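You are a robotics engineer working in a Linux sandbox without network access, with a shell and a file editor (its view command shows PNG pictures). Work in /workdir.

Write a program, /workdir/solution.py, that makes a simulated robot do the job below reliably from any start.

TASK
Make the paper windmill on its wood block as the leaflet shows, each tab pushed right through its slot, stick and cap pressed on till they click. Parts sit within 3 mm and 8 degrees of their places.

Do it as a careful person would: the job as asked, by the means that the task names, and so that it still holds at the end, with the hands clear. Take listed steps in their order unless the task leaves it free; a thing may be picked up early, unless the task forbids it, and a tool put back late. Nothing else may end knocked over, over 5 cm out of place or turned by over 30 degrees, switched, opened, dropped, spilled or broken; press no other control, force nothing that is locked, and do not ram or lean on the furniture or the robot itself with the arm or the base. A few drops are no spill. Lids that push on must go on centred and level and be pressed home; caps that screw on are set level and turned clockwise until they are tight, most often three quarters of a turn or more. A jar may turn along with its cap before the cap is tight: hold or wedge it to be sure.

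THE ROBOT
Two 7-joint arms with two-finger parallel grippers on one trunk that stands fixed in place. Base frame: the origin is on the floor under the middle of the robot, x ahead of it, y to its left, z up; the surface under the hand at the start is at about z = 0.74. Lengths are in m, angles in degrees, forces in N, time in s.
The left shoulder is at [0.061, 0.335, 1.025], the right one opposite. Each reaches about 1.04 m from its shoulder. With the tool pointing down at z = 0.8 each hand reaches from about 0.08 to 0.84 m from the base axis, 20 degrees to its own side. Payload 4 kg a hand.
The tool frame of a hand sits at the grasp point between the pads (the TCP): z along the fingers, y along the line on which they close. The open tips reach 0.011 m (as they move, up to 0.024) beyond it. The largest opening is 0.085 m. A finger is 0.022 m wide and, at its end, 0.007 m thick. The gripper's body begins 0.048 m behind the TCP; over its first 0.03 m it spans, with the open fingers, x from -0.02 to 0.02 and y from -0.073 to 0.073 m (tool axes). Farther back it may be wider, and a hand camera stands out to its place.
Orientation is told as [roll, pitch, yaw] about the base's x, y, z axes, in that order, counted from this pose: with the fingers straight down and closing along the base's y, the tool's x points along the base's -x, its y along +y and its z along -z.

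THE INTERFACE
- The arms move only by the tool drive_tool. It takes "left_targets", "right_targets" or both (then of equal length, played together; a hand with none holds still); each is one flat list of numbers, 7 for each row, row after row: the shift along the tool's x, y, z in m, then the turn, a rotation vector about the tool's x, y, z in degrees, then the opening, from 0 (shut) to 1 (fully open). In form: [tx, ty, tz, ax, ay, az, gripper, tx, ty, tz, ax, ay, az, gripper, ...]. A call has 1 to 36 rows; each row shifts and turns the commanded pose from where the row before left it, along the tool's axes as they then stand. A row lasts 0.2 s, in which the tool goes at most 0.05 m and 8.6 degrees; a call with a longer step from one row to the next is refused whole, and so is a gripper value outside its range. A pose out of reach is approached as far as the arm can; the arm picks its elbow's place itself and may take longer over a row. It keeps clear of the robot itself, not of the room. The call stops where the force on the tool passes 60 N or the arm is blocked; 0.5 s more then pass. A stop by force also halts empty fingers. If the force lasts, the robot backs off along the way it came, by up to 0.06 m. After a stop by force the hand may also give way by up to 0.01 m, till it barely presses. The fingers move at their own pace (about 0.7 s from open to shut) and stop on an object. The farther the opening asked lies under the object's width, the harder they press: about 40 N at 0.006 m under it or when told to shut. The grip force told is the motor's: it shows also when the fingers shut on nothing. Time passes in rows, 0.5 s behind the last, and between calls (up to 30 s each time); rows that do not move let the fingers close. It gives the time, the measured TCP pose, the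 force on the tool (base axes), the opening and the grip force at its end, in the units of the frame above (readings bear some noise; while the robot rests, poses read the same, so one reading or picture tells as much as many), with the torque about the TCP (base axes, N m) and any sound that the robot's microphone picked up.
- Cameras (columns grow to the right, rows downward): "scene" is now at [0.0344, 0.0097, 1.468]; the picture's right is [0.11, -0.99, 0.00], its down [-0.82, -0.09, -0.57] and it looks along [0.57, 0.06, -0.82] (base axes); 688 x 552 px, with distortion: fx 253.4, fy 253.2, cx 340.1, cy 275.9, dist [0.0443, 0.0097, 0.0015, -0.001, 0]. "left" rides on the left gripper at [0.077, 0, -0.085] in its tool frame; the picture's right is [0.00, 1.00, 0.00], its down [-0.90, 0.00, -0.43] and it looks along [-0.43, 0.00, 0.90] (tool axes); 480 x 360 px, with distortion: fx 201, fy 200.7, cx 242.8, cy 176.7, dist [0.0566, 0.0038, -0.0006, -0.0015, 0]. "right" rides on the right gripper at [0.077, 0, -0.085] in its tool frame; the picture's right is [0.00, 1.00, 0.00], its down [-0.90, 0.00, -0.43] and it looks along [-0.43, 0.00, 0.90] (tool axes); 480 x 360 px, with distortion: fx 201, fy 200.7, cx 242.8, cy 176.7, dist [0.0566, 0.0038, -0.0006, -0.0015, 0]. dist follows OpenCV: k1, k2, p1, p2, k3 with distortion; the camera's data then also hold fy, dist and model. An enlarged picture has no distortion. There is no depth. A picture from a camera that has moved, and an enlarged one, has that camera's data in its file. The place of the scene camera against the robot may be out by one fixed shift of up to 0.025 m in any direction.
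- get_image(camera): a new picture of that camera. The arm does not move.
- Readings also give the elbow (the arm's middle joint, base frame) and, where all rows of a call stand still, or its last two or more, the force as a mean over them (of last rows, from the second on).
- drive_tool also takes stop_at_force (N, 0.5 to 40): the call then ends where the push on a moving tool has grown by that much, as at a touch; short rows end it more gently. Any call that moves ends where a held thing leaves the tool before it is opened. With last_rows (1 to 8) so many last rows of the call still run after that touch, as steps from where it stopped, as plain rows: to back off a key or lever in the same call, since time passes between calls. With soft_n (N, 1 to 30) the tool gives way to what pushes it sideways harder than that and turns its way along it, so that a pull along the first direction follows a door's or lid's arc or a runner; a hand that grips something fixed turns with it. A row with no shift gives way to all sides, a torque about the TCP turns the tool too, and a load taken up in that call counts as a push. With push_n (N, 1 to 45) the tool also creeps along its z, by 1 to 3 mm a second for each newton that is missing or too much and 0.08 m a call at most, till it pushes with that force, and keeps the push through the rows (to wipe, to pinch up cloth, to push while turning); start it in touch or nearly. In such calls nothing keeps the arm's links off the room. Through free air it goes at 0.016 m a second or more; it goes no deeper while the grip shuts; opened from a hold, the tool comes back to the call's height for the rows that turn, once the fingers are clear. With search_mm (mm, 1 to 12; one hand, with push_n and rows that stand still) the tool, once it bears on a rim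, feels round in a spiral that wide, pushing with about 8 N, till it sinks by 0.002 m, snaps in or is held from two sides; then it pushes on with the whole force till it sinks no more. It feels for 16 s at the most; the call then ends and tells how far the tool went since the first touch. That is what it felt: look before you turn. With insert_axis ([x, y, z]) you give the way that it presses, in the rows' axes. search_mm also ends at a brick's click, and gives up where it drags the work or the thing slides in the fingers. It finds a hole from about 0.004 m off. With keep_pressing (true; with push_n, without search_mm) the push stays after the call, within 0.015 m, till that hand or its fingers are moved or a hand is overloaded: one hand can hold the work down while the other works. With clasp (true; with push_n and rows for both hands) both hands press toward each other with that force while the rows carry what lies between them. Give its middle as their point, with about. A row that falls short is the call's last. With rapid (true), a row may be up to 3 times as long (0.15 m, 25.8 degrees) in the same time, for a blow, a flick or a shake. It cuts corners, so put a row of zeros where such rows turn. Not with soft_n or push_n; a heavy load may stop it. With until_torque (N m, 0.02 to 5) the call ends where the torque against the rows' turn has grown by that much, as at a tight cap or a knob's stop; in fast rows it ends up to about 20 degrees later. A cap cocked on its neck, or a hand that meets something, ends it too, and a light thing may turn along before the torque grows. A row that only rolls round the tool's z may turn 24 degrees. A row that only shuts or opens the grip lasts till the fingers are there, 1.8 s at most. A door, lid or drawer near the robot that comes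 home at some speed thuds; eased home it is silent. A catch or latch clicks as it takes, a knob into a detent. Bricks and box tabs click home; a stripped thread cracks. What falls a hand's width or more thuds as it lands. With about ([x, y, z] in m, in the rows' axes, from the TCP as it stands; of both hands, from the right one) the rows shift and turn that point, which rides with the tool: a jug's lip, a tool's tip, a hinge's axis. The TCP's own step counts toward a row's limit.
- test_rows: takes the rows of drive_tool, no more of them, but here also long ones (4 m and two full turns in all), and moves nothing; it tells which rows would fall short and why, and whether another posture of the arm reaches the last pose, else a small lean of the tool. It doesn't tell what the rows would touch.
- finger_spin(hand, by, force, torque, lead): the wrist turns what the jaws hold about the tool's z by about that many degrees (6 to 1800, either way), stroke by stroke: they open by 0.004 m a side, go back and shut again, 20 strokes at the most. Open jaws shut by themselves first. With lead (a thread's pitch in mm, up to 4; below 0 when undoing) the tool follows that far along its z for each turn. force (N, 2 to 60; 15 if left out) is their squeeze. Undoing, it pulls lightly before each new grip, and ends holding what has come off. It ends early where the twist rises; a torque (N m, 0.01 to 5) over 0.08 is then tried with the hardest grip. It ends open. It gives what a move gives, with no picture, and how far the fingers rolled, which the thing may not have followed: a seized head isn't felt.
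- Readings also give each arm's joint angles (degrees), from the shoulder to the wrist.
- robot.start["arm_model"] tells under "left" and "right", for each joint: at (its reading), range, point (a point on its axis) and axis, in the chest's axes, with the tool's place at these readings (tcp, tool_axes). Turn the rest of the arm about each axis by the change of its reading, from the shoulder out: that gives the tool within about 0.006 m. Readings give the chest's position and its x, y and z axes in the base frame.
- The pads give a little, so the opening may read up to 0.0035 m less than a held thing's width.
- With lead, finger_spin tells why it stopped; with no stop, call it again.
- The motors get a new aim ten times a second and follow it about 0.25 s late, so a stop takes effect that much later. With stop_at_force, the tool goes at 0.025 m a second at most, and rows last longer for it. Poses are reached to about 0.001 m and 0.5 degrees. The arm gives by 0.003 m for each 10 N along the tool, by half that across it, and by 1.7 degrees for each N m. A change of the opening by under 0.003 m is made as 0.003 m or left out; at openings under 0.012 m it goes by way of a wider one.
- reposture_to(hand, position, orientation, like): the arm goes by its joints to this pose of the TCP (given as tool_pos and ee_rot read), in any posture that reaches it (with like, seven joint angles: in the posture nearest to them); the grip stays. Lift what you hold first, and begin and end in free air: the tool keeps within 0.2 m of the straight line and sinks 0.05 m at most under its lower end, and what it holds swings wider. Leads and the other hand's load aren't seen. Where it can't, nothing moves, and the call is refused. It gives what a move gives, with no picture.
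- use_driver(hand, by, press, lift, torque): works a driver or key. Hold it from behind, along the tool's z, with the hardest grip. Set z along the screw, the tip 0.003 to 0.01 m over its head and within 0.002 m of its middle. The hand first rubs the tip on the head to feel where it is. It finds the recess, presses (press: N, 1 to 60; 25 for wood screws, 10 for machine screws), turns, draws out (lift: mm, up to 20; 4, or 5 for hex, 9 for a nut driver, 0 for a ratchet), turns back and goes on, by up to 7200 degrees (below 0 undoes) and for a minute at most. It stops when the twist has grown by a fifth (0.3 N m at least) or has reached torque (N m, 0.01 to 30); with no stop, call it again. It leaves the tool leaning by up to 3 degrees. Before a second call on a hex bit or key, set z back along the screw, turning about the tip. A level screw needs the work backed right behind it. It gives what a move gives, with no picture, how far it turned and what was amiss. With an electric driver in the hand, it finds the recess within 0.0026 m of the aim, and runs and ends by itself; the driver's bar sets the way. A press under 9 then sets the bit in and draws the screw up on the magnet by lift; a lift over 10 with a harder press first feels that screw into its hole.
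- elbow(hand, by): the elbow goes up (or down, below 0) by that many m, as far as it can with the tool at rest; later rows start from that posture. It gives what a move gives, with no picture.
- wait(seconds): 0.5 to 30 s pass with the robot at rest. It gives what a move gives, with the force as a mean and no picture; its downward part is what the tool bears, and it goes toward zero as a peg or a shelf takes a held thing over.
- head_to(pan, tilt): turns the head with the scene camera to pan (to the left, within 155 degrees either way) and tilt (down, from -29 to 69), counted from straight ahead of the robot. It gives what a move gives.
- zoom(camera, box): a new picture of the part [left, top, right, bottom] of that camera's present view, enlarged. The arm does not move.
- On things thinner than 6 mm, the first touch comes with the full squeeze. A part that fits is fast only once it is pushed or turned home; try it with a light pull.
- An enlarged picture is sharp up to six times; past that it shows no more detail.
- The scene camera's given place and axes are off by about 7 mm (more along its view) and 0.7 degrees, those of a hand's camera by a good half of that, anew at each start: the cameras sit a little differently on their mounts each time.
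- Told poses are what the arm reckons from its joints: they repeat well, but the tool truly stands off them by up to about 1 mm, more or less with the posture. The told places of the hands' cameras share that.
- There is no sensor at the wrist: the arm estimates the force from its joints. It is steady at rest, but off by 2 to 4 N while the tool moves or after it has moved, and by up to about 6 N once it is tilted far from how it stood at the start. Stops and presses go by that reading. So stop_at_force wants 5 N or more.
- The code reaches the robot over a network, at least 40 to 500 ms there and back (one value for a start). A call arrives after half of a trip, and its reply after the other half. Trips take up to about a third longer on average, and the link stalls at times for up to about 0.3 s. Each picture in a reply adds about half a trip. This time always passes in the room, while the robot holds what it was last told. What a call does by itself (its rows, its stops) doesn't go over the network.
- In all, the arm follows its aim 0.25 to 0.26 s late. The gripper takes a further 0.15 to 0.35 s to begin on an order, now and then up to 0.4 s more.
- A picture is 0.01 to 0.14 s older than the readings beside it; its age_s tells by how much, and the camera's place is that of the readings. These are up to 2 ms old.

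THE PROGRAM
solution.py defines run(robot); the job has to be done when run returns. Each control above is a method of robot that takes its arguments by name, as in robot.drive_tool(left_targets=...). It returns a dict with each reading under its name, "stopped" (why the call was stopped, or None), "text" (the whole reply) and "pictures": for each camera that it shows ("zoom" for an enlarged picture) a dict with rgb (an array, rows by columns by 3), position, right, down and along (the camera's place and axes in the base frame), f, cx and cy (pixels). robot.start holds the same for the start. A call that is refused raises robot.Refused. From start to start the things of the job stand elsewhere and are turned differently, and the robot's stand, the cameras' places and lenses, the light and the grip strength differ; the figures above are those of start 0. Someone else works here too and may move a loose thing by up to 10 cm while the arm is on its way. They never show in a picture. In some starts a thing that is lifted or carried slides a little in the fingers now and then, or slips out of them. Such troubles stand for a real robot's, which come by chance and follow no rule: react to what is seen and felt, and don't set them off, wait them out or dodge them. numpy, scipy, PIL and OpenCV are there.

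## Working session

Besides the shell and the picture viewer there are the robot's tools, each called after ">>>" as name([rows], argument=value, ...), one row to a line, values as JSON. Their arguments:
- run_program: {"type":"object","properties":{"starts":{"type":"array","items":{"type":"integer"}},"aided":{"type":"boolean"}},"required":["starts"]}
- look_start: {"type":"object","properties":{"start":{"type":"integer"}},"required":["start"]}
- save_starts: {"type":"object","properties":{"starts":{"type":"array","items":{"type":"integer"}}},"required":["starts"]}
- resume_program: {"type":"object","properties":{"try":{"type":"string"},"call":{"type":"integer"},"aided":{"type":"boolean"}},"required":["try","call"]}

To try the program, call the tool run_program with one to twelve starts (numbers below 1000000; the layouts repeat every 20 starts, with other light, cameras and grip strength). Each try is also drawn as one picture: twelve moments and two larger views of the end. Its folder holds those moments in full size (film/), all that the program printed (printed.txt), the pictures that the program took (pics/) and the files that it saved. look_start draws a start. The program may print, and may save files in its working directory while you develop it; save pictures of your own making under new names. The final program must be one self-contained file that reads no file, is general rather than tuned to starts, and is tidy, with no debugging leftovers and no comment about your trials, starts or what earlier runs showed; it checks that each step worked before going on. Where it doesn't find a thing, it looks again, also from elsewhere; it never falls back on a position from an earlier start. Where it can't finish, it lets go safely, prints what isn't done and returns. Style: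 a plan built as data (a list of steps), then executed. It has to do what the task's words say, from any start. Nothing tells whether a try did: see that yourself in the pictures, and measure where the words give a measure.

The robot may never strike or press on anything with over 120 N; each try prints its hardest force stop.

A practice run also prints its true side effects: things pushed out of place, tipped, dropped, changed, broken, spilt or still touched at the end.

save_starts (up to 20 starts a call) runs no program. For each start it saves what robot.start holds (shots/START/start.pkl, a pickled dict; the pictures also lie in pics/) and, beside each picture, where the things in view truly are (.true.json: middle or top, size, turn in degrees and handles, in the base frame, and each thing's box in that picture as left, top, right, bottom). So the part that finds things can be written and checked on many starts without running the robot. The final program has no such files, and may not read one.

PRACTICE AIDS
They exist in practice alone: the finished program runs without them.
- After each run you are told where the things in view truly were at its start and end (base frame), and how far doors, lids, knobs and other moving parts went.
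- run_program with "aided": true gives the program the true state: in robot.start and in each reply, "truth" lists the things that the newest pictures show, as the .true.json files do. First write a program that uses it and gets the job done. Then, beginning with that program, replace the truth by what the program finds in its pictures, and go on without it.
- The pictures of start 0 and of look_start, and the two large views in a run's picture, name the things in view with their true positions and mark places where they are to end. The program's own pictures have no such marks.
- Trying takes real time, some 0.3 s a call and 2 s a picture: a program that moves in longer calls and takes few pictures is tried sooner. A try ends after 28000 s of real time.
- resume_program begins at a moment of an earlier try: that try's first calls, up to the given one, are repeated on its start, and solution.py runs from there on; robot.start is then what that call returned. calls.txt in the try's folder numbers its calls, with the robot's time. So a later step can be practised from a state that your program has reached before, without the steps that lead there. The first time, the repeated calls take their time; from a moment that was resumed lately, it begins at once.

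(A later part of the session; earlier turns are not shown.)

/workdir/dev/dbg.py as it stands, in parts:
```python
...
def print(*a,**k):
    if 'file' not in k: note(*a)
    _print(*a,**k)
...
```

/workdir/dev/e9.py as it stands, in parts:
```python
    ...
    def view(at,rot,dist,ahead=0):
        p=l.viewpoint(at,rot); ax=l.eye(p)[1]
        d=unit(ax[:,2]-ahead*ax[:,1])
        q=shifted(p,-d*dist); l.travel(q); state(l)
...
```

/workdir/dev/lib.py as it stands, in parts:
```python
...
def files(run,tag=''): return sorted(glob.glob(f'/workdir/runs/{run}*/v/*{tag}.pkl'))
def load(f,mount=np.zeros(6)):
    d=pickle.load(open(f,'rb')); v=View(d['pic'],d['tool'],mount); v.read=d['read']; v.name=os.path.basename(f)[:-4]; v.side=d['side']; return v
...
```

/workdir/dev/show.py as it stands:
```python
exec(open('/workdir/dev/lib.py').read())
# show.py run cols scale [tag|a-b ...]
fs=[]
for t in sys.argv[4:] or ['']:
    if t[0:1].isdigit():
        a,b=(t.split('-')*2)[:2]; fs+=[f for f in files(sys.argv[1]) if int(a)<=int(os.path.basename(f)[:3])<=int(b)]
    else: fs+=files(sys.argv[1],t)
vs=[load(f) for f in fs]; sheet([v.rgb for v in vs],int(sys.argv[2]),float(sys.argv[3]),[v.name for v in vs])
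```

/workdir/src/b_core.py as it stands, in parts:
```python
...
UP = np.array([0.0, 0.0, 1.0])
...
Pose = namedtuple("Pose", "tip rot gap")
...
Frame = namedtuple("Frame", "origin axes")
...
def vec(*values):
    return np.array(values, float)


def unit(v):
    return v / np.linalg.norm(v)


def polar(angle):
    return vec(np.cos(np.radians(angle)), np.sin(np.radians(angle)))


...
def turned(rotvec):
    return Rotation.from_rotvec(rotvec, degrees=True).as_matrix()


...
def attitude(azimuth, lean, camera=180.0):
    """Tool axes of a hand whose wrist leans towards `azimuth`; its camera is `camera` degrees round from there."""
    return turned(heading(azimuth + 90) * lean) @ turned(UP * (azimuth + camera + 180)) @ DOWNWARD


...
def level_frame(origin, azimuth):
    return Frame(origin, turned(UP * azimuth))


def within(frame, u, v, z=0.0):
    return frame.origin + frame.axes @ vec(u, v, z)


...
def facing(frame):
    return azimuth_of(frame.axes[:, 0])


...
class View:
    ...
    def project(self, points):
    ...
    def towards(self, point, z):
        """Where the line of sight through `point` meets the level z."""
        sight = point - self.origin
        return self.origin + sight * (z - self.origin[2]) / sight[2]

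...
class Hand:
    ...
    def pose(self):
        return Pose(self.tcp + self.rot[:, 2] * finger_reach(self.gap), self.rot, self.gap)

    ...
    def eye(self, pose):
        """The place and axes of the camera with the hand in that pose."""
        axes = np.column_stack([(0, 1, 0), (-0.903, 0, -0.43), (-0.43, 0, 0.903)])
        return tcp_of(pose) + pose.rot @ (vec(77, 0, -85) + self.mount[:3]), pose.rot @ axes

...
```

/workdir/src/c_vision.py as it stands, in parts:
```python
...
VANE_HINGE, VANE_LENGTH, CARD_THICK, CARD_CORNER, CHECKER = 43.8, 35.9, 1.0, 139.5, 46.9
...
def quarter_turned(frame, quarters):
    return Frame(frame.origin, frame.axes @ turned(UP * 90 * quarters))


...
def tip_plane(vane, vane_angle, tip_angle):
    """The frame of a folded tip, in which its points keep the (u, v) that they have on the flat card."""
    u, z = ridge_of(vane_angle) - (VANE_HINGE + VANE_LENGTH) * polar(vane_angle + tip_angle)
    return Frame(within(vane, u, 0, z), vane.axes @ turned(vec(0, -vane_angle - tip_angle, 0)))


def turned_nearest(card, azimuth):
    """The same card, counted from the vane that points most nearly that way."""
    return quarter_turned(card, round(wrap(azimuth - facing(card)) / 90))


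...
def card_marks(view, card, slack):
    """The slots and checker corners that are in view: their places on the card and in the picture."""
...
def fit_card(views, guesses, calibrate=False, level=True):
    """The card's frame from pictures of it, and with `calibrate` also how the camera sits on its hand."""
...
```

View /tmp/m.png

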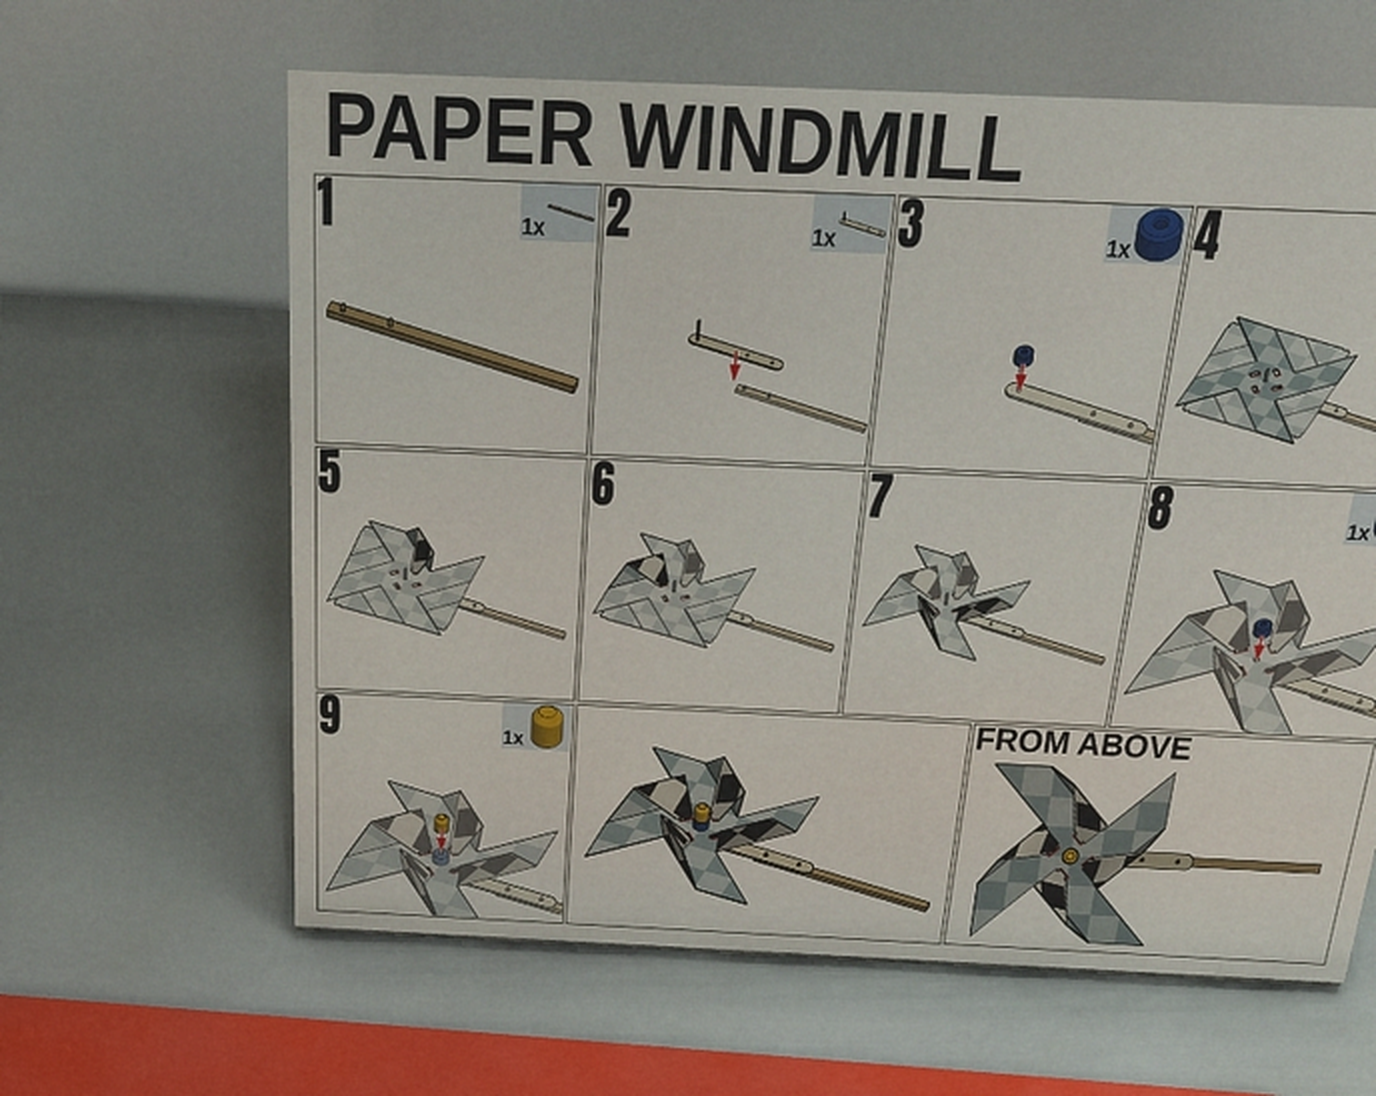

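```bash
cd /workdir && cat runs/027_start5/printed.txt | cut -c1-200 | head -40; sed -n 1,12p runs/028_start5/printed.txt | cut -c1-160; grep -n "seat" runs/028_start*/printed.txt | cut -c1-150
```

```text
  #126 (10, array([60.7, 21.7, 31.6])) 71.6 153.0 yaw -71.0 tilt 1 FR [1.1, 0.0, -1.2] FL [-5.4, 6.7, 21.7] clicks 0
  #127 (8, array([58.6, 22. , 31.6])) 71.6 153.0 yaw -71.0 tilt 1 FR [1.7, 0.8, 0.2] FL [-5.3, 6.6, 22.3] clicks 0
  #128 (6, array([57.3, 21.7, 31.4])) 71.6 153.0 yaw -71.0 tilt 1 FR [1.2, 0.5, 0.2] FL [-5.6, 6.8, 22.4] clicks 0
  #130 (4, array([55.7, 22.5, 32.5])) 72.7 153.0 yaw -71.0 tilt 2 FR [1.3, -2.5, 0.5] FL [-5.6, 6.7, 21.8] clicks 0
  #131 (2, array([53.7, 22.5, 32.5])) 76.2 152.0 yaw -71.0 tilt 2 FR [2.1, -4.2, 1.5] FL [-5.9, 6.9, 22.1] clicks 0
  #132 (0, array([52.5, 22.7, 32.6])) 78.1 151.5 yaw -71.0 tilt 1 FR [1.9, -4.7, 3.4] FL [-6.2, 7.3, 22.1] clicks 0
  #134 (-1.5, array([51.2, 22.4, 32.7])) 79.0 150.8 yaw -70.0 tilt 2 FR [4.9, -7.1, 5.3] FL [-7.0, 8.3, 22.6] clicks 0
  #135 (-3, array([47.5, 21.4, 32.4])) 84.9 146.0 yaw -71.0 tilt 1 FR [6.7, -6.6, 6.5] FL [-6.9, 9.0, 22.4] clicks 0
  #136 (-4.5, array([46.8, 22. , 32.2])) 84.9 146.0 yaw -70.0 tilt 1 FR [6.5, -7.2, 7.7] FL [-7.2, 9.7, 22.9] clicks 0
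  #137 end 84.7 146.1 yaw -70.0 tilt 0 FR [0.8, 0.5, -2.2] FL [-5.7, 6.7, 19.8] clicks 0
  #138 wait 84.4 146.2 yaw -70.0 tilt 0 FR [1.0, 0.3, -2.1] FL [-5.0, 6.7, 20.9] clicks 0
  #139 wait 84.3 146.3 yaw -70.0 tilt 0 FR [0.9, 0.3, -2.0] FL [-5.0, 6.3, 21.3] clicks 0
  #140 wait 84.1 146.4 yaw -70.0 tilt 0 FR [1.0, 0.3, -2.0] FL [-4.9, 6.4, 21.2] clicks 0
== saved s0 after call 12 t 20.6
  #18 stick [576.96 229.8  765.97] 0.65 lean 30
  #24 in hand [-0.58 -0.76  0.38] 0.65
  #26 stick down [ 1.03 -0.24  1.92] [-1.7  1.8  2.8] 0
== saved s1 after call 29 t 48.8
  #32 press 5 [ 0.37 -0.13  1.01] [-4.2  1.9  7.3] 0
  #33 press 7 [ 0.59 -0.5   0.65] [-7.4  5.9 16. ] 0
  #34 press 8.5 [ 0.67 -0.61  0.42] [-9.8  9.3 24.2] 0
  #35 press 10 [ 0.61 -0.65 -0.56] [-12.2  11.7  34.6] 1
== saved s2 after call 36 t 59.9
  #38 pin [ 574.16 -173.9   793.52] [-63.01   0.88   0.  ]
== saved s3 after call 38 t 62.1
runs/028_start1/printed.txt:38:  #118 seat 79.0 150.4 yaw -72.0 tilt 2 FR [2.7, -5.9, 1.9] FL [-0.2, 7.2, 21.7] clicks 2
runs/028_start1/printed.txt:51:  #149 seat 76.5 151.0 yaw -159.0 tilt 1 FR [4.7, -6.6, 2.8] FL [0.6, 7.7, 22.2] clicks 3
runs/028_start13/printed.txt:39:  #116 seat 75.0 151.7 yaw -70.0 tilt 0 FR [-0.2, -4.3, 1.3] FL [-2.3, 2.8, 22.2] clicks 2
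runs/028_start13/printed.txt:52:  #145 seat 71.9 152.9 yaw -159.0 tilt 1 FR [0.7, -4.7, 3.7] FL [-4.0, 2.3, 23.0] clicks 3
runs/028_start4/printed.txt:37:  #119 seat 75.8 150.6 yaw -72.0 tilt 2 FR [0.0, -2.5, -0.7] FL [-4.0, 5.5, 21.9] clicks 2
runs/028_start4/printed.txt:51:  #149 seat 75.0 150.6 yaw -160.0 tilt 1 FR [1.3, -0.9, 0.4] FL [-3.1, 4.4, 22.2] clicks 3
runs/028_start4/printed.txt:66:  #180 seat 76.4 149.6 yaw 110.0 tilt 1 FR [2.3, -1.3, 0.5] FL [-2.6, 4.1, 22.3] clicks 4
runs/028_start4/printed.txt:81:  #212 seat 78.0 150.2 yaw 20.0 tilt 2 FR [0.7, -0.1, -2.5] FL [-2.4, 4.3, 20.7] clicks 5
runs/028_start5/printed.txt:37:  #115 seat 77.0 151.8 yaw -72.0 tilt 2 FR [2.0, -4.6, 1.9] FL [-5.2, 7.1, 23.3] clicks 2
```

```bash
cd /workdir && ls runs/028_start4/v | tr '\n' ' '; python3 dev/show.py 028_start4 3 1.0 124 131 166 185 198 217-226
```

```text
002_s0.pkl 004_s0.pkl 006_s0.pkl 008_s0.pkl 010_s0.pkl 012_s0.pkl 014_s1.pkl 016_s1.pkl 018_s1.pkl 024_s1.pkl 037_s3.pkl 039_s4.pkl 042_s4.pkl 050_s4.pkl 058_s5.pkl 070_s5.pkl 072_s5.pkl 076_s5.pkl 077_s5.pkl 082_s5.pkl 086_s6.pkl 088_s6.pkl 090_s6.pkl 092_s6.pkl 094_s7.pkl 101_s7.pkl 106_s7.pkl 124_s7.pkl 131_s7.pkl 132_s8.pkl 136_s8.pkl 154_s8.pkl 161_s8.pkl 162_s9.pkl 166_s9.pkl 185_s9.pkl 192_s9.pkl 193_s10.pkl 198_s10.pkl 217_s10.pkl 224_s10.pkl 231_s10.pkl 238_s10.pkl 245_s10.pkl 252_s10.pkl 259_s10.pkl 266_s10.pkl 267_s10.pkl 274_s10.pkl 281_s10.pkl 288_s10.pkl 292_s10.pkl 308_s10.pkl 313_s10.pkl 329_s10.pkl 333_s10.pkl 
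```

View /tmp/m.png

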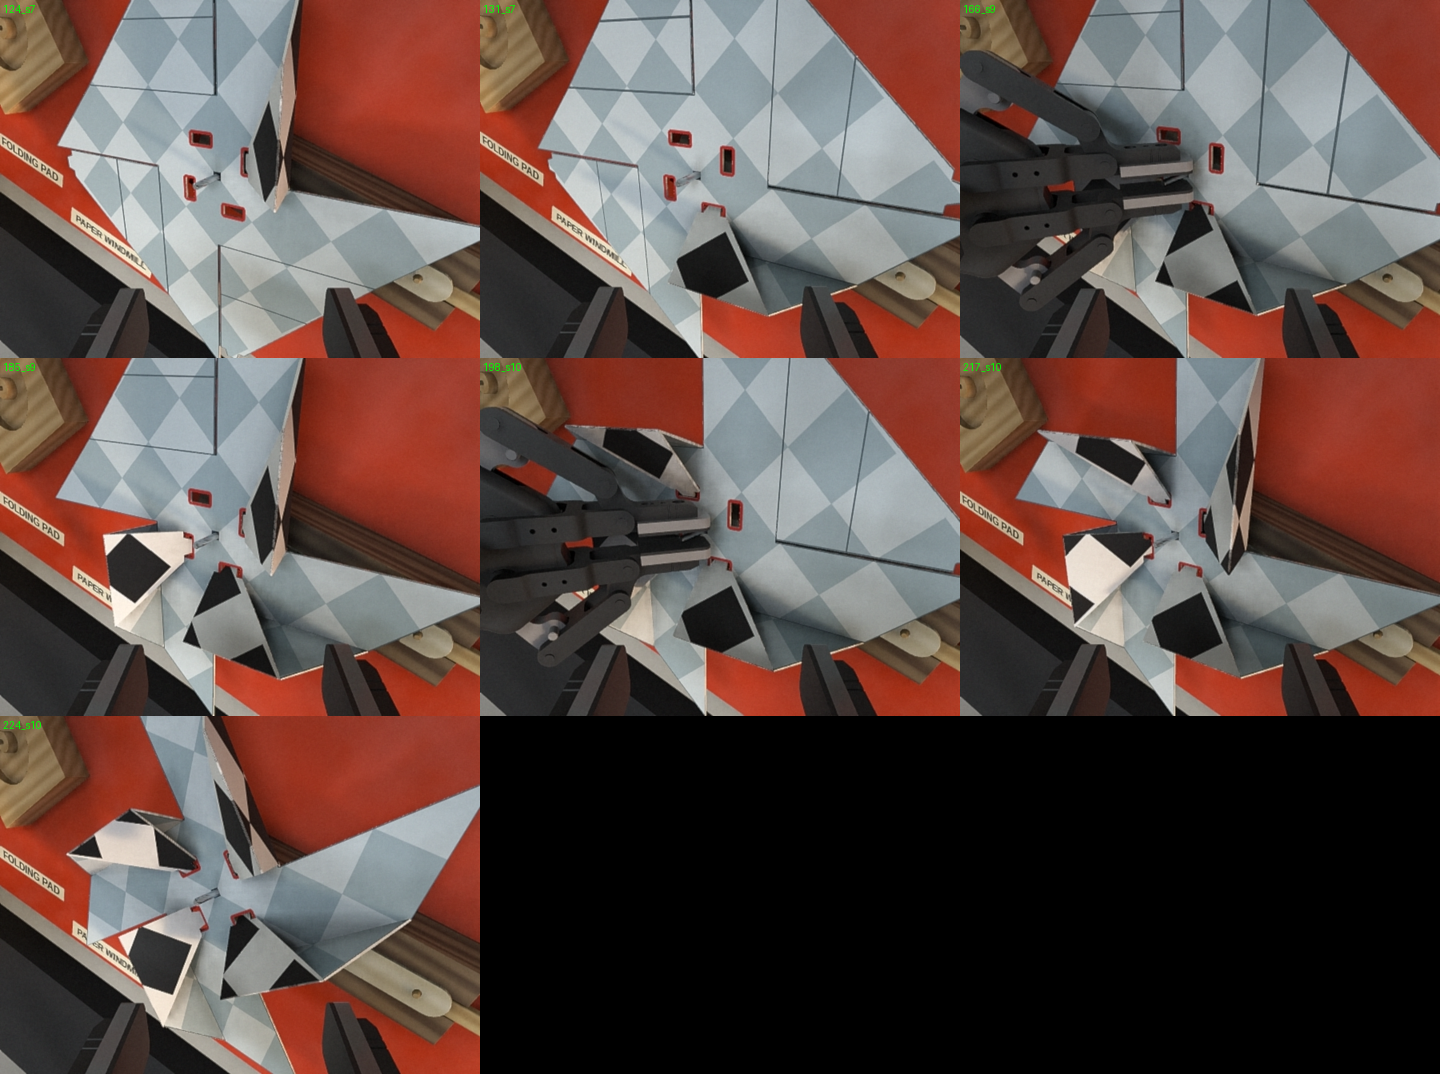

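```bash
cd /workdir && cat > /tmp/t1.py <<'EOF'
exec(open('/workdir/dev/lib.py').read())
import time
from functools import lru_cache
from scipy.optimize import minimize
def note(*a): pass
@lru_cache(None)
def checker_pairs(u0,u1,v0,v1,reach):
    """Pairs of points that mirror each other in an edge of the checker pattern; the first ones are all of one shade."""
    pairs=[]
    for line,along,off,flip in product(range(-1,4),np.arange(-70,140,3.0),np.linspace(reach/5,reach,4),(1,-1)):
        shade=np.sin(np.pi*along/CHECKER)*(-1)**line
        a=line*CHECKER+np.sign(shade)*vec(off,-off)*2**.5
        pair=np.column_stack([a+along,flip*(a-along)])/2
        if abs(shade)>0.15 and ((pair>(u0,v0))&(pair<(u1,v1))).all() and np.abs(pair).sum(1).max()<CARD_CORNER-3: pairs.append(pair)
    return np.array(pairs)
def cheq(view,frame,region,reach=2.5):
    pixels=view.project(frame.origin+checker_pairs(*region,reach)@frame.axes[:,:2].T)
    one,other=ndimage.map_coordinates(view.rgb[...,0],pixels.T[::-1],float,order=1,cval=np.nan)
    return abs(np.nan_to_num(np.tanh((one-other)/(one+other+10)/0.04)).mean())
STRIP=(5,125,-41,-3); TIP=(82,122,3,58); VANE=(47,77,3,90)
def align(view,card):
    def frame(x): return level_frame(card.origin+vec(x[0],x[1],0),facing(card)+x[2])
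    def misfit(x,reach): return -sum(cheq(view,quarter_turned(frame(x),q),STRIP,reach) for q in range(4))/4
    x=min((vec(0,0,t) for t in np.arange(-44,45,2.0)),key=lambda x:misfit(x,5))
    for reach in (5,2):
        x=minimize(misfit,x,(reach,),method='Nelder-Mead',options=dict(initial_simplex=x+np.r_[[[0,0,0]],np.eye(3)]*reach/3,xatol=0.05,fatol=0.01)).x
    return frame(x),-misfit(x,2)
def vane_plane(vane,angle):
    u,z=vec(VANE_HINGE,0)-VANE_HINGE*polar(angle)
    return Frame(within(vane,u,0,z),vane.axes@turned(vec(0,-angle,0)))
def facing_eye(view,frame,at): # underside seen?
    return -unit(view.origin-within(frame,*at))@frame.axes[:,2]
if __name__=='__main__':
  for run in sys.argv[1:]:
    d=pickle.load(open(glob.glob(f'runs/{run}/job_s6.pkl')[0],'rb')); mount=d['_h']['right'][0]; hub=Frame(*d['hub'][1]); 
    for f in files(run):
        v=load(f,mount)
        if int(v.name.split('_s')[1])<7 or v.side!='right': continue
        T={t['name']:t for t in v.read.get('truth',[])}
        t0=time.time(); fr,s=align(v,hub); dt=time.time()-t0
        m=len(card_marks(v,fr,2)); 
        try: ref=fit_card([v],[fr])[0]; ref=(v.towards(ref.origin,hub.origin[2])-fr.origin)[:2].round(1),round(facing(ref)-facing(fr),1)
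        except Failed: ref=None
        print(v.name,(fr.origin-hub.origin)[:2].round(1),round(facing(fr),1),'s %.2f'%s,'marks',m,ref,'%.2fs'%dt)
EOF
python3 /tmp/t1.py 028_start4 028_start1 | cut -c1-150
```

```text
094_s7 [-0.1  0.4] -53.3 s 0.90 marks 16 (array([0. , 0.1]), np.float64(-0.0)) 0.16s
101_s7 [1.7 1.6] -72.7 s 0.89 marks 16 (array([0.1, 0.2]), np.float64(-0.0)) 0.08s
106_s7 [ 4.1 -0.9] -73.1 s 0.69 marks 11 (array([-0.3, -0. ]), np.float64(0.2)) 0.08s
124_s7 [1.5 0.1] -70.8 s 0.83 marks 13 (array([-0. ,  0.2]), np.float64(-0.1)) 0.08s
131_s7 [-0.2  1. ] -69.8 s 0.83 marks 12 (array([0.1, 0.1]), np.float64(-0.0)) 0.07s
132_s8 [-0.2  1.1] -69.8 s 0.82 marks 12 (array([0.1, 0.1]), np.float64(0.0)) 0.07s
136_s8 [ 2.4 -1.4] -70.1 s 0.64 marks 6 (array([ 0.3, -0. ]), np.float64(-0.0)) 0.08s
154_s8 [0.1 0.3] -71.6 s 0.74 marks 9 (array([0.1, 0.2]), np.float64(0.1)) 0.08s
161_s8 [1.2 1.4] -69.9 s 0.76 marks 9 (array([0.2, 0.2]), np.float64(-0.1)) 0.08s
162_s9 [1.1 1.4] -69.9 s 0.76 marks 9 (array([0.1, 0.3]), np.float64(-0.1)) 0.08s
166_s9 [ 3.4 -0.7] -70.3 s 0.64 marks 6 (array([ 0.1, -0.1]), np.float64(-0.1)) 0.08s
185_s9 [0.  0.5] -73.0 s 0.66 marks 6 (array([0.2, 0.2]), np.float64(-0.2)) 0.08s
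192_s9 [0.8 0.9] -70.7 s 0.75 marks 6 (array([ 0. , -0.1]), np.float64(0.2)) 0.08s
193_s10 [1.  0.7] -70.7 s 0.75 marks 6 (array([-0. ,  0.1]), np.float64(0.1)) 0.08s
198_s10 [ 3.1 -1.5] -70.9 s 0.57 marks 5 (array([0. , 0.4]), np.float64(0.0)) 0.07s
217_s10 [-1.   1.1] -72.8 s 0.66 marks 3 None 0.08s
224_s10 [-0.6  1.1] -43.1 s 0.65 marks 3 None 0.07s
231_s10 [-0.4  1.3] -43.0 s 0.66 marks 4 (array([-0.1, -0.3]), np.float64(-0.0)) 0.08s
238_s10 [-0.4  1.2] -43.1 s 0.66 marks 3 None 0.08s
245_s10 [-0.1  1. ] -43.1 s 0.65 marks 4 (array([-0.2, -0.5]), np.float64(0.1)) 0.08s
252_s10 [-0.6  0.9] -43.3 s 0.66 marks 3 None 0.08s
259_s10 [-0.3  0.9] -43.2 s 0.65 marks 3 None 0.07s
266_s10 [-0.1  1.3] -43.3 s 0.65 marks 3 None 0.08s
267_s10 [-0.3  1.2] -43.1 s 0.65 marks 3 None 0.08s
274_s10 [-0.4  1.1] -42.2 s 0.66 marks 4 (array([-0.2, -0.3]), np.float64(0.0)) 0.08s
281_s10 [0.  0.8] -68.3 s 0.63 marks 3 None 0.08s
288_s10 [-0.   0.8] -68.9 s 0.62 marks 3 None 0.08s
292_s10 [ 2.5 -0.8] -69.4 s 0.50 marks 2 None 0.08s
308_s10 [ 1.3 -0.3] -66.0 s 0.63 marks 4 (array([0.3, 0.2]), np.float64(-0.2)) 0.08s
313_s10 [ 3.3 -1. ] -68.0 s 0.45 marks 3 None 0.08s
329_s10 [ 2.3 -0.6] -66.2 s 0.67 marks 4 (array([0.1, 0.1]), np.float64(-0.1)) 0.08s
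333_s10 [ 3.4 -1.1] -66.8 s 0.47 marks 2 None 0.09s
093_s7 [-0.2  0.4] -50.3 s 0.91 marks 16 (array([0., 0.]), np.float64(-0.0)) 0.08s
100_s7 [0.6 1.7] -73.1 s 0.89 marks 16 (array([0. , 0.1]), np.float64(-0.0)) 0.07s
105_s7 [ 2.2 -0.9] -73.5 s 0.70 marks 12 (array([-0.1,  0. ]), np.float64(0.2)) 0.08s
123_s7 [-0.3  0.6] -72.7 s 0.84 marks 13 (array([-0.,  0.]), np.float64(-0.1)) 0.07s
130_s7 [0.  2.1] -70.1 s 0.85 marks 12 (array([ 0.1, -0.1]), np.float64(0.1)) 0.08s
132_s8 [0. 2.] -70.0 s 0.86 marks 12 (array([ 0.1, -0. ]), np.float64(0.0)) 0.08s
137_s8 [ 2.2 -0.2] -70.1 s 0.67 marks 8 (array([0.3, 0.2]), np.float64(0.0)) 0.07s
154_s8 [0.7 4.3] -81.5 s 0.22 marks 0 None 0.09s
155_s8 [0.8 2.6] -78.2 s 0.19 marks 0 None 0.09s
156_s8 [0.8 2.9] -78.5 s 0.20 marks 0 None 0.09s
157_s8 [1.  3.1] -78.4 s 0.20 marks 0 None 0.08s
090_s7 [-0.4 -2.9] -52.9 s 0.17 marks 1 None 0.10s
097_s7 [  7.5 -12.6] -71.6 s 0.18 marks 1 None 0.11s
102_s7 [-1.   1.2] -35.3 s 0.11 marks 0 None 0.08s
121_s7 [0.1 2.6] -52.0 s 0.13 marks 0 None 0.09s
128_s7 [ 1.1 -0.1] -37.1 s 0.13 marks 0 None 0.08s
129_s8 [ 1.  -0.3] -36.7 s 0.11 marks 0 None 0.08s
133_s8 [ 3.4 -0.4] -38.1 s 0.14 marks 0 None 0.09s
150_s8 [ 3.9 -4.4] -14.3 s 0.13 marks 0 None 0.10s
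151_s8 [ 5.6 -4.1] -13.8 s 0.14 marks 0 None 0.10s
152_s8 [ 3.3 -4. ] -14.3 s 0.13 marks 0 None 0.08s
153_s8 [ 3.2 -3.5] -15.0 s 0.14 marks 0 None 0.08s
```

```bash
cd /workdir && cat > /tmp/t2.py <<'EOF'
__name__='x'
exec(open('/tmp/t1.py').read())
def fold(view,vane,reach=2.5):
    out=[]
    for th in np.arange(66,89.0):
        tp=tip_plane(vane,th,149.3-0.52*(th-80)); vp=vane_plane(vane,th)
        a,b=facing_eye(view,tp,(100,20)),facing_eye(view,vp,(62,30))
        out.append((th,cheq(view,tp,TIP,reach),a,cheq(view,vp,VANE,reach),b))
    out=np.array(out); i,j=out[:,1].argmax(),out[:,3].argmax()
    return 'tip %2.0f %.2f (%4.1f) vane %2.0f %.2f (%4.1f)'%(out[i,0],out[i,1],out[i,2],out[j,0],out[j,3],out[j,4])
for run,sel in (('028_start4',(124,131,136,154,161,166,185,192,198,217,224,292,308,329)),('028_start1',(123,130,137)),('028_start5',range(116,140)),('028_start13',range(117,140))):
    d=pickle.load(open(f'runs/{run}/job_s6.pkl','rb')); mount=d['_h']['right'][0]; hub=Frame(*d['hub'][1]); 
    for f in sorted(glob.glob(f'runs/{run}/v/*.pkl')):
        v=load(f,mount)
        if int(v.name[:3]) not in sel or v.side!='right': continue
        fr,s=align(v,hub); fr=turned_nearest(fr,-70)
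        print(run,v.name,round(facing(fr)),'%.2f'%s,' | '.join(fold(v,quarter_turned(fr,q)) for q in (0,-1,-2,1)))
EOF
python3 /tmp/t2.py | cut -c5-220
```

```text
start4 124_s7 -71 0.83 tip 76 1.00 ( 0.3) vane 71 0.69 ( 0.1) | tip 80 0.27 ( 0.9) vane 88 0.39 (-0.5) | tip 73 0.16 ( 0.9) vane 70 0.13 (-0.8) | tip 81 0.18 ( 0.4) vane 79 0.50 (-0.1)
start4 131_s7 -70 0.83 tip 82 0.27 ( 0.2) vane 84 0.32 ( 0.3) | tip 75 1.00 ( 0.9) vane 88 0.31 (-0.5) | tip 72 0.16 ( 0.9) vane 66 0.15 (-0.9) | tip 79 0.22 ( 0.4) vane 82 0.45 (-0.0)
start4 136_s8 -70 0.64 tip 85 0.31 ( 0.2) vane 86 0.34 ( 0.3) | tip 76 1.00 ( 0.9) vane 85 0.36 (-0.6) | tip 80 0.15 ( 0.9) vane 68 0.27 (-0.9) | tip 81 0.24 ( 0.4) vane 81 0.27 (-0.0)
start4 154_s8 -72 0.74 tip 76 0.94 ( 0.3) vane 71 0.79 ( 0.1) | tip 75 1.00 ( 0.9) vane 83 0.37 (-0.6) | tip 81 0.23 ( 0.9) vane 66 0.18 (-0.9) | tip 79 0.21 ( 0.4) vane 81 0.28 (-0.0)
start4 161_s8 -70 0.76 tip 82 0.23 ( 0.2) vane 85 0.35 ( 0.3) | tip 74 1.00 ( 0.9) vane 79 0.41 (-0.6) | tip 73 1.00 ( 0.9) vane 78 0.34 (-0.8) | tip 84 0.20 ( 0.4) vane 77 0.37 (-0.1)
start4 166_s9 -70 0.64 tip 86 0.32 ( 0.2) vane 66 0.47 (-0.0) | tip 74 1.00 ( 0.9) vane 80 0.44 (-0.6) | tip 86 0.31 ( 0.9) vane 81 0.23 (-0.7) | tip 73 0.20 ( 0.5) vane 82 0.48 (-0.0)
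start4 185_s9 -73 0.66 tip 77 1.00 ( 0.3) vane 71 0.64 ( 0.1) | tip 74 1.00 ( 0.9) vane 81 0.41 (-0.7) | tip 73 1.00 ( 0.9) vane 77 0.29 (-0.8) | tip 72 0.17 ( 0.4) vane 76 0.40 (-0.1)
start4 192_s9 -71 0.75 tip 81 0.30 ( 0.2) vane 84 0.34 ( 0.3) | tip 75 1.00 ( 0.9) vane 88 0.32 (-0.5) | tip 71 1.00 ( 0.9) vane 79 0.26 (-0.8) | tip 75 1.00 ( 0.4) vane 76 0.26 (-0.1)
start4 198_s10 -71 0.57 tip 83 0.33 ( 0.2) vane 87 0.36 ( 0.3) | tip 77 1.00 ( 0.9) vane 88 0.29 (-0.5) | tip 71 0.63 ( 0.9) vane 76 0.25 (-0.8) | tip 75 1.00 ( 0.4) vane 66 0.17 (-0.2)
start4 217_s10 -73 0.66 tip 78 1.00 ( 0.2) vane 74 0.80 ( 0.1) | tip 76 1.00 ( 0.9) vane 87 0.33 (-0.6) | tip 71 1.00 ( 0.9) vane 76 0.29 (-0.8) | tip 74 0.99 ( 0.4) vane 78 0.12 (-0.0)
start4 224_s10 -43 0.65 tip 76 0.96 ( 0.2) vane 69 0.72 ( 0.1) | tip 77 1.00 ( 0.7) vane 84 0.34 (-0.3) | tip 73 1.00 ( 1.0) vane 80 0.35 (-0.8) | tip 74 1.00 ( 0.6) vane 68 0.25 (-0.4)
start4 292_s10 -69 0.50 tip 76 0.94 ( 0.3) vane 71 0.81 ( 0.1) | tip 78 1.00 ( 0.9) vane 81 0.38 (-0.6) | tip 85 0.35 ( 0.9) vane 79 0.28 (-0.8) | tip 73 1.00 ( 0.4) vane 75 0.26 (-0.1)
start4 308_s10 -66 0.63 tip 76 1.00 ( 0.2) vane 71 0.69 ( 0.1) | tip 78 1.00 ( 0.8) vane 82 0.40 (-0.6) | tip 73 1.00 ( 0.9) vane 74 0.37 (-0.8) | tip 74 0.59 ( 0.4) vane 88 0.28 ( 0.0)
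start4 329_s10 -66 0.67 tip 78 0.99 ( 0.2) vane 73 0.71 ( 0.1) | tip 77 1.00 ( 0.8) vane 79 0.37 (-0.6) | tip 72 1.00 ( 0.9) vane 74 0.30 (-0.8) | tip 70 0.52 ( 0.5) vane 84 0.36 (-0.0)
start1 123_s7 -73 0.84 tip 79 0.99 ( 0.2) vane 74 0.72 ( 0.1) | tip 72 0.28 ( 0.9) vane 88 0.44 (-0.6) | tip 82 0.15 ( 0.9) vane 66 0.07 (-0.9) | tip 83 0.15 ( 0.3) vane 78 0.50 (-0.0)
start1 130_s7 -70 0.85 tip 84 0.31 ( 0.2) vane 86 0.30 ( 0.3) | tip 77 1.00 ( 0.9) vane 85 0.32 (-0.6) | tip 78 0.18 ( 0.9) vane 66 0.24 (-0.9) | tip 80 0.23 ( 0.4) vane 83 0.29 (-0.0)
start1 137_s8 -70 0.67 tip 86 0.32 ( 0.2) vane 87 0.33 ( 0.3) | tip 79 1.00 ( 0.9) vane 87 0.39 (-0.5) | tip 71 0.39 ( 0.9) vane 70 0.24 (-0.8) | tip 81 0.20 ( 0.4) vane 81 0.31 (-0.0)
start5 122_s7 -71 0.85 tip 77 0.98 ( 0.3) vane 73 0.60 ( 0.1) | tip 71 0.27 ( 0.9) vane 88 0.32 (-0.5) | tip 84 0.14 ( 0.9) vane 66 0.14 (-0.9) | tip 84 0.13 ( 0.4) vane 80 0.49 (-0.0)
start5 127_s7 -71 0.62 tip 77 1.00 ( 0.3) vane 74 0.71 ( 0.1) | tip 81 0.32 ( 0.9) vane 88 0.39 (-0.5) | tip 74 0.40 ( 0.9) vane 71 0.11 (-0.8) | tip 73 0.08 ( 0.5) vane 82 0.58 (-0.0)
start13 121_s7 -70 0.81 tip 75 1.00 ( 0.3) vane 69 0.74 ( 0.1) | tip 71 0.29 ( 0.9) vane 88 0.33 (-0.5) | tip 85 0.12 ( 0.9) vane 66 0.17 (-0.9) | tip 87 0.19 ( 0.3) vane 80 0.41 (-0.1)
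start13 128_s7 -70 0.79 tip 82 0.33 ( 0.2) vane 83 0.35 ( 0.3) | tip 74 1.00 ( 0.9) vane 83 0.43 (-0.6) | tip 73 0.16 ( 0.9) vane 66 0.22 (-0.9) | tip 81 0.23 ( 0.4) vane 83 0.35 (-0.0)
start13 129_s8 -70 0.79 tip 82 0.36 ( 0.2) vane 82 0.34 ( 0.3) | tip 74 1.00 ( 0.9) vane 88 0.33 (-0.5) | tip 81 0.14 ( 0.9) vane 66 0.22 (-0.9) | tip 80 0.23 ( 0.4) vane 83 0.29 (-0.0)
start13 133_s8 -70 0.59 tip 85 0.36 ( 0.2) vane 85 0.33 ( 0.3) | tip 74 1.00 ( 0.9) vane 86 0.41 (-0.6) | tip 88 0.31 ( 0.9) vane 73 0.30 (-0.8) | tip 86 0.19 ( 0.4) vane 85 0.23 ( 0.0)
```

```bash
cd /workdir
cat > /tmp/t3.py <<'EOF'
exec(open('/workdir/dev/lib.py').read())
from scipy.spatial import cKDTree
def wheel(yaw,th=82):
    P=[]
    for q in range(4):
        vane=level_frame(np.zeros(3),yaw+90*q); tp=tip_plane(vane,th,149.3-.52*(th-80))
        for u in np.arange(43.8,125,1.):
            for v in np.arange(1,139.5-u,1.):
                P.append(within(tp,u,v) if u>79.7 else within(vane,43.8+(u-43.8)*np.cos(np.radians(th)),v,(u-43.8)*np.sin(np.radians(th))))
    return np.array(P)
def dense(pose):
    prof=np.array([(0,0),(7,0),(7,5),(13,7),(13,24),(16,32),(30,44),(42,62),(65,88),(0,88),(0,0)],float)
    pts=[]
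    for a,b in zip(prof,prof[1:]):
        for s in np.linspace(0,1,int(np.linalg.norm(b-a))+1): pts.append(a+s*(b-a))
    pts=np.array([(x,sd*(pose.gap/2+o),-b) for o,b in pts for sd in(-1,1) for x in np.linspace(-11,11,12)])
    return pose.tip+pts@pose.rot.T
T=cKDTree(wheel(-45))
for name,gap,hs in (('bead',23,(2,5,8,11,14)),('cap',21,(16,19,22))):
  for lean in (37,25):
    print(name,'lean',lean)
    for az in (70,85,100,115,130,145):
        rot=attitude(az,lean)
        print('  az',az,[round(T.query(dense(Pose(UP*h+11*rot[:,0],rot,gap)))[0].min(),1) for h in hs])
print('clamp',[ (y,round(cKDTree(wheel(y)).query(dense(Pose(-11*attitude(110,43,0)[:,0],attitude(110,43,0),8.)))[0].min(),1)) for y in range(-70,20,10)])
EOF
python3 /tmp/t3.py | sed 's/np.float64//g'
```

```text
bead lean 37
  az 70 [(1.3), (3.2), (5.1), (7.0), (8.9)]
  az 85 [(1.4), (4.0), (6.5), (8.9), (10.8)]
  az 100 [(3.2), (4.7), (6.8), (9.2), (11.6)]
  az 115 [(1.8), (4.4), (6.8), (8.5), (10.1)]
  az 130 [(0.6), (2.6), (4.4), (6.4), (8.3)]
  az 145 [(1.1), (2.6), (4.5), (6.4), (8.3)]
bead lean 25
  az 70 [(2.1), (4.0), (6.0), (7.9), (9.8)]
  az 85 [(2.3), (3.9), (5.5), (7.3), (9.1)]
  az 100 [(1.4), (3.2), (5.1), (7.1), (9.0)]
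  az 115 [(2.8), (4.7), (6.6), (8.5), (10.4)]
  az 130 [(1.2), (3.1), (5.0), (6.9), (8.8)]
  az 145 [(1.3), (3.1), (5.0), (7.0), (8.9)]
cap lean 37
  az 70 [(10.9), (12.8), (14.7)]
  az 85 [(12.7), (14.6), (16.5)]
  az 100 [(13.6), (16.2), (18.4)]
  az 115 [(11.7), (13.4), (15.2)]
  az 130 [(10.3), (12.2), (14.1)]
  az 145 [(10.3), (12.2), (14.1)]
cap lean 25
  az 70 [(11.7), (13.7), (15.6)]
  az 85 [(10.7), (12.6), (14.5)]
  az 100 [(10.7), (12.6), (14.5)]
  az 115 [(12.0), (13.9), (15.8)]
  az 130 [(10.9), (12.8), (14.7)]
  az 145 [(10.9), (12.8), (14.7)]
clamp [(-70, (5.0)), (-60, (4.5)), (-50, (1.7)), (-40, (0.4)), (-30, (0.0)), (-20, (1.8)), (-10, (4.9)), (0, (4.5)), (10, (5.3))]
```

```bash
cd /workdir && grep -h "   call" runs/02*/printed.txt | cut -c1-200 | sort | uniq | head; grep -h -i "left the" runs/028*/log.txt | cut -c1-400 | head -3; sed -n 1,8p runs/028_start4/calls.txt | cut -c1-200; python3 - <<'EOF'
import json
d=json.load(open('/workdir/shots/0/pics/000_scene.true.json'))
for t in (d if isinstance(d,list) else d.get('things',d))[:20]: print(str(t)[:260])
EOF
```

```text
   call 110 stopped in row 13 (left hand): the arm was blocked (upper arm on something outside); the c
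   call 117 stopped in row 6 (left hand): the held thing left the tool; the commanded pose is now the 
   call 22 stopped: stopped in row 1 (left hand): the held thing left the tool; the commanded pose is now the measured one
   call 27 stopped: stopped in row 11 (left hand): the force on the tool changed by as much as was asked; the commanded pose now lies on the row's line, as far along as the tool got
   call 59 stopped in row 14 (left hand): the arm was blocked (upper arm on something outside); the c
   call 60 stopped in row 5 (left hand): the arm was blocked (upper arm on something outside); the co
   call 66 stopped in row 15 (left hand): the arm was blocked (hand on the other arm); the commanded 
   call 83 stopped in row 13 (left hand): the arm was blocked (upper arm on something outside); the c
   call 93 stopped in row 4 (right hand): the force on the tool passed its limit at 60 N (the reading
117 s7 209.6 l 6 [ 561.2 -140.6  839.9] [-1.0, -42.0, -69.1] w 0.0064 F [-0.4, -0.6, 0.1] J [ 22  49 -18  92 -61  15 -83] E [ 357  219 1302] stopped in row 6 (left hand): the held thing left the tool; the commanded pose is now the measured one
1 3.3 s drive_tool
2 3.3 s zoom
3 9.2 s drive_tool
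4 9.3 s zoom
5 11.1 s drive_tool
6 11.1 s zoom
7 14.5 s drive_tool
8 14.6 s zoom
{'name': 'hub bead', 'centre': [0.427, 0.305, 0.757], 'size': [0.018, 0.018, 0.012], 'yaw': -91.0, 'tilt': 0, 'foot_top_z': [0.751, 0.763], 'box': [263, 289, 269, 295]}
{'name': 'hub bead', 'centre': [0.496, 0.381, 0.757], 'size': [0.018, 0.018, 0.012], 'yaw': -14.0, 'tilt': 0, 'foot_top_z': [0.751, 0.763], 'box': [247, 271, 253, 276]}
{'name': 'windmill card', 'centre': [0.525, 0.165, 0.776], 'size': [0.279, 0.279, 0.001], 'yaw': -45.0, 'tilt': 0, 'foot_top_z': [0.775, 0.776], 'box': [277, 245, 343, 296]}
{'name': 'pinned stick', 'centre': [0.527, 0.33, 0.781], 'size': [0.149, 0.018, 0.037], 'yaw': 0.0, 'tilt': 0, 'foot_top_z': [0.763, 0.8], 'box': [258, 250, 274, 284]}
{'name': 'pin cap', 'centre': [0.691, 0.388, 0.76], 'size': [0.016, 0.016, 0.018], 'yaw': 146.0, 'tilt': 0, 'foot_top_z': [0.751, 0.769], 'box': [261, 230, 265, 235]}
{'name': 'windmill card fourth tip', 'centre': [0.471, 0.079, 0.776], 'handles': [[0.446, 0.071, 0.776]], 'moves': 'turns', 'axis': [-0.71, 0.71, 0.0], 'pivot': [0.491, 0.086, 0.776], 'now': -0.0, 'shut_open': [149.0, 0.0], 'box': [327, 274, 341, 293]}
{'name': 'windmill card fourth vane', 'centre': [0.511, 0.093, 0.776], 'moves': 'turns', 'axis': [-0.71, 0.71, 0.0], 'pivot': [0.528, 0.1, 0.776], 'now': -0.0, 'shut_open': [80.0, 0.0], 'box': [320, 263, 342, 284]}
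{'name': 'paper windmill board', 'centre': [0.525, 0.045, 0.765], 'size': [0.84, 0.34, 0.051], 'yaw': -90.0, 'tilt': 0, 'foot_top_z': [0.74, 0.791], 'box': [211, 232, 482, 335]}
{'name': 'windmill card third vane', 'centre': [0.453, 0.179, 0.776], 'moves': 'turns', 'axis': [0.71, 0.71, 0.0], 'pivot': [0.459, 0.162, 0.776], 'now': -0.0, 'shut_open': [80.0, 0.0], 'box': [292, 275, 319, 294]}
{'name': 'bamboo handle', 'centre': [0.525, -0.248, 0.791], 'size': [0.21, 0.01, 0.012], 'yaw': -90.0, 'tilt': 0, 'foot_top_z': [0.785, 0.796], 'box': [403, 273, 469, 281]}
{'name': 'windmill card third tip', 'centre': [0.439, 0.219, 0.776], 'handles': [[0.431, 0.244, 0.776]], 'moves': 'turns', 'axis': [0.71, 0.71, 0.0], 'pivot': [0.446, 0.199, 0.776], 'now': -0.0, 'shut_open': [149.0, 0.0], 'box': [281, 281, 303, 294]}
{'name': 'windmill card first tip', 'centre': [0.611, 0.111, 0.776], 'handles': [[0.619, 0.086, 0.776]], 'moves': 'turns', 'axis': [-0.71, -0.71, 0.0], 'pivot': [0.604, 0.131, 0.776], 'now': -0.0, 'shut_open': [149.0, 0.0], 'box': [320, 247, 340, 257]}
{'name': 'windmill card first vane', 'centre': [0.597, 0.151, 0.776], 'moves': 'turns', 'axis': [-0.71, -0.71, 0.0], 'pivot': [0.59, 0.168, 0.776], 'now': -0.0, 'shut_open': [80.0, 0.0], 'box': [307, 246, 330, 262]}
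```

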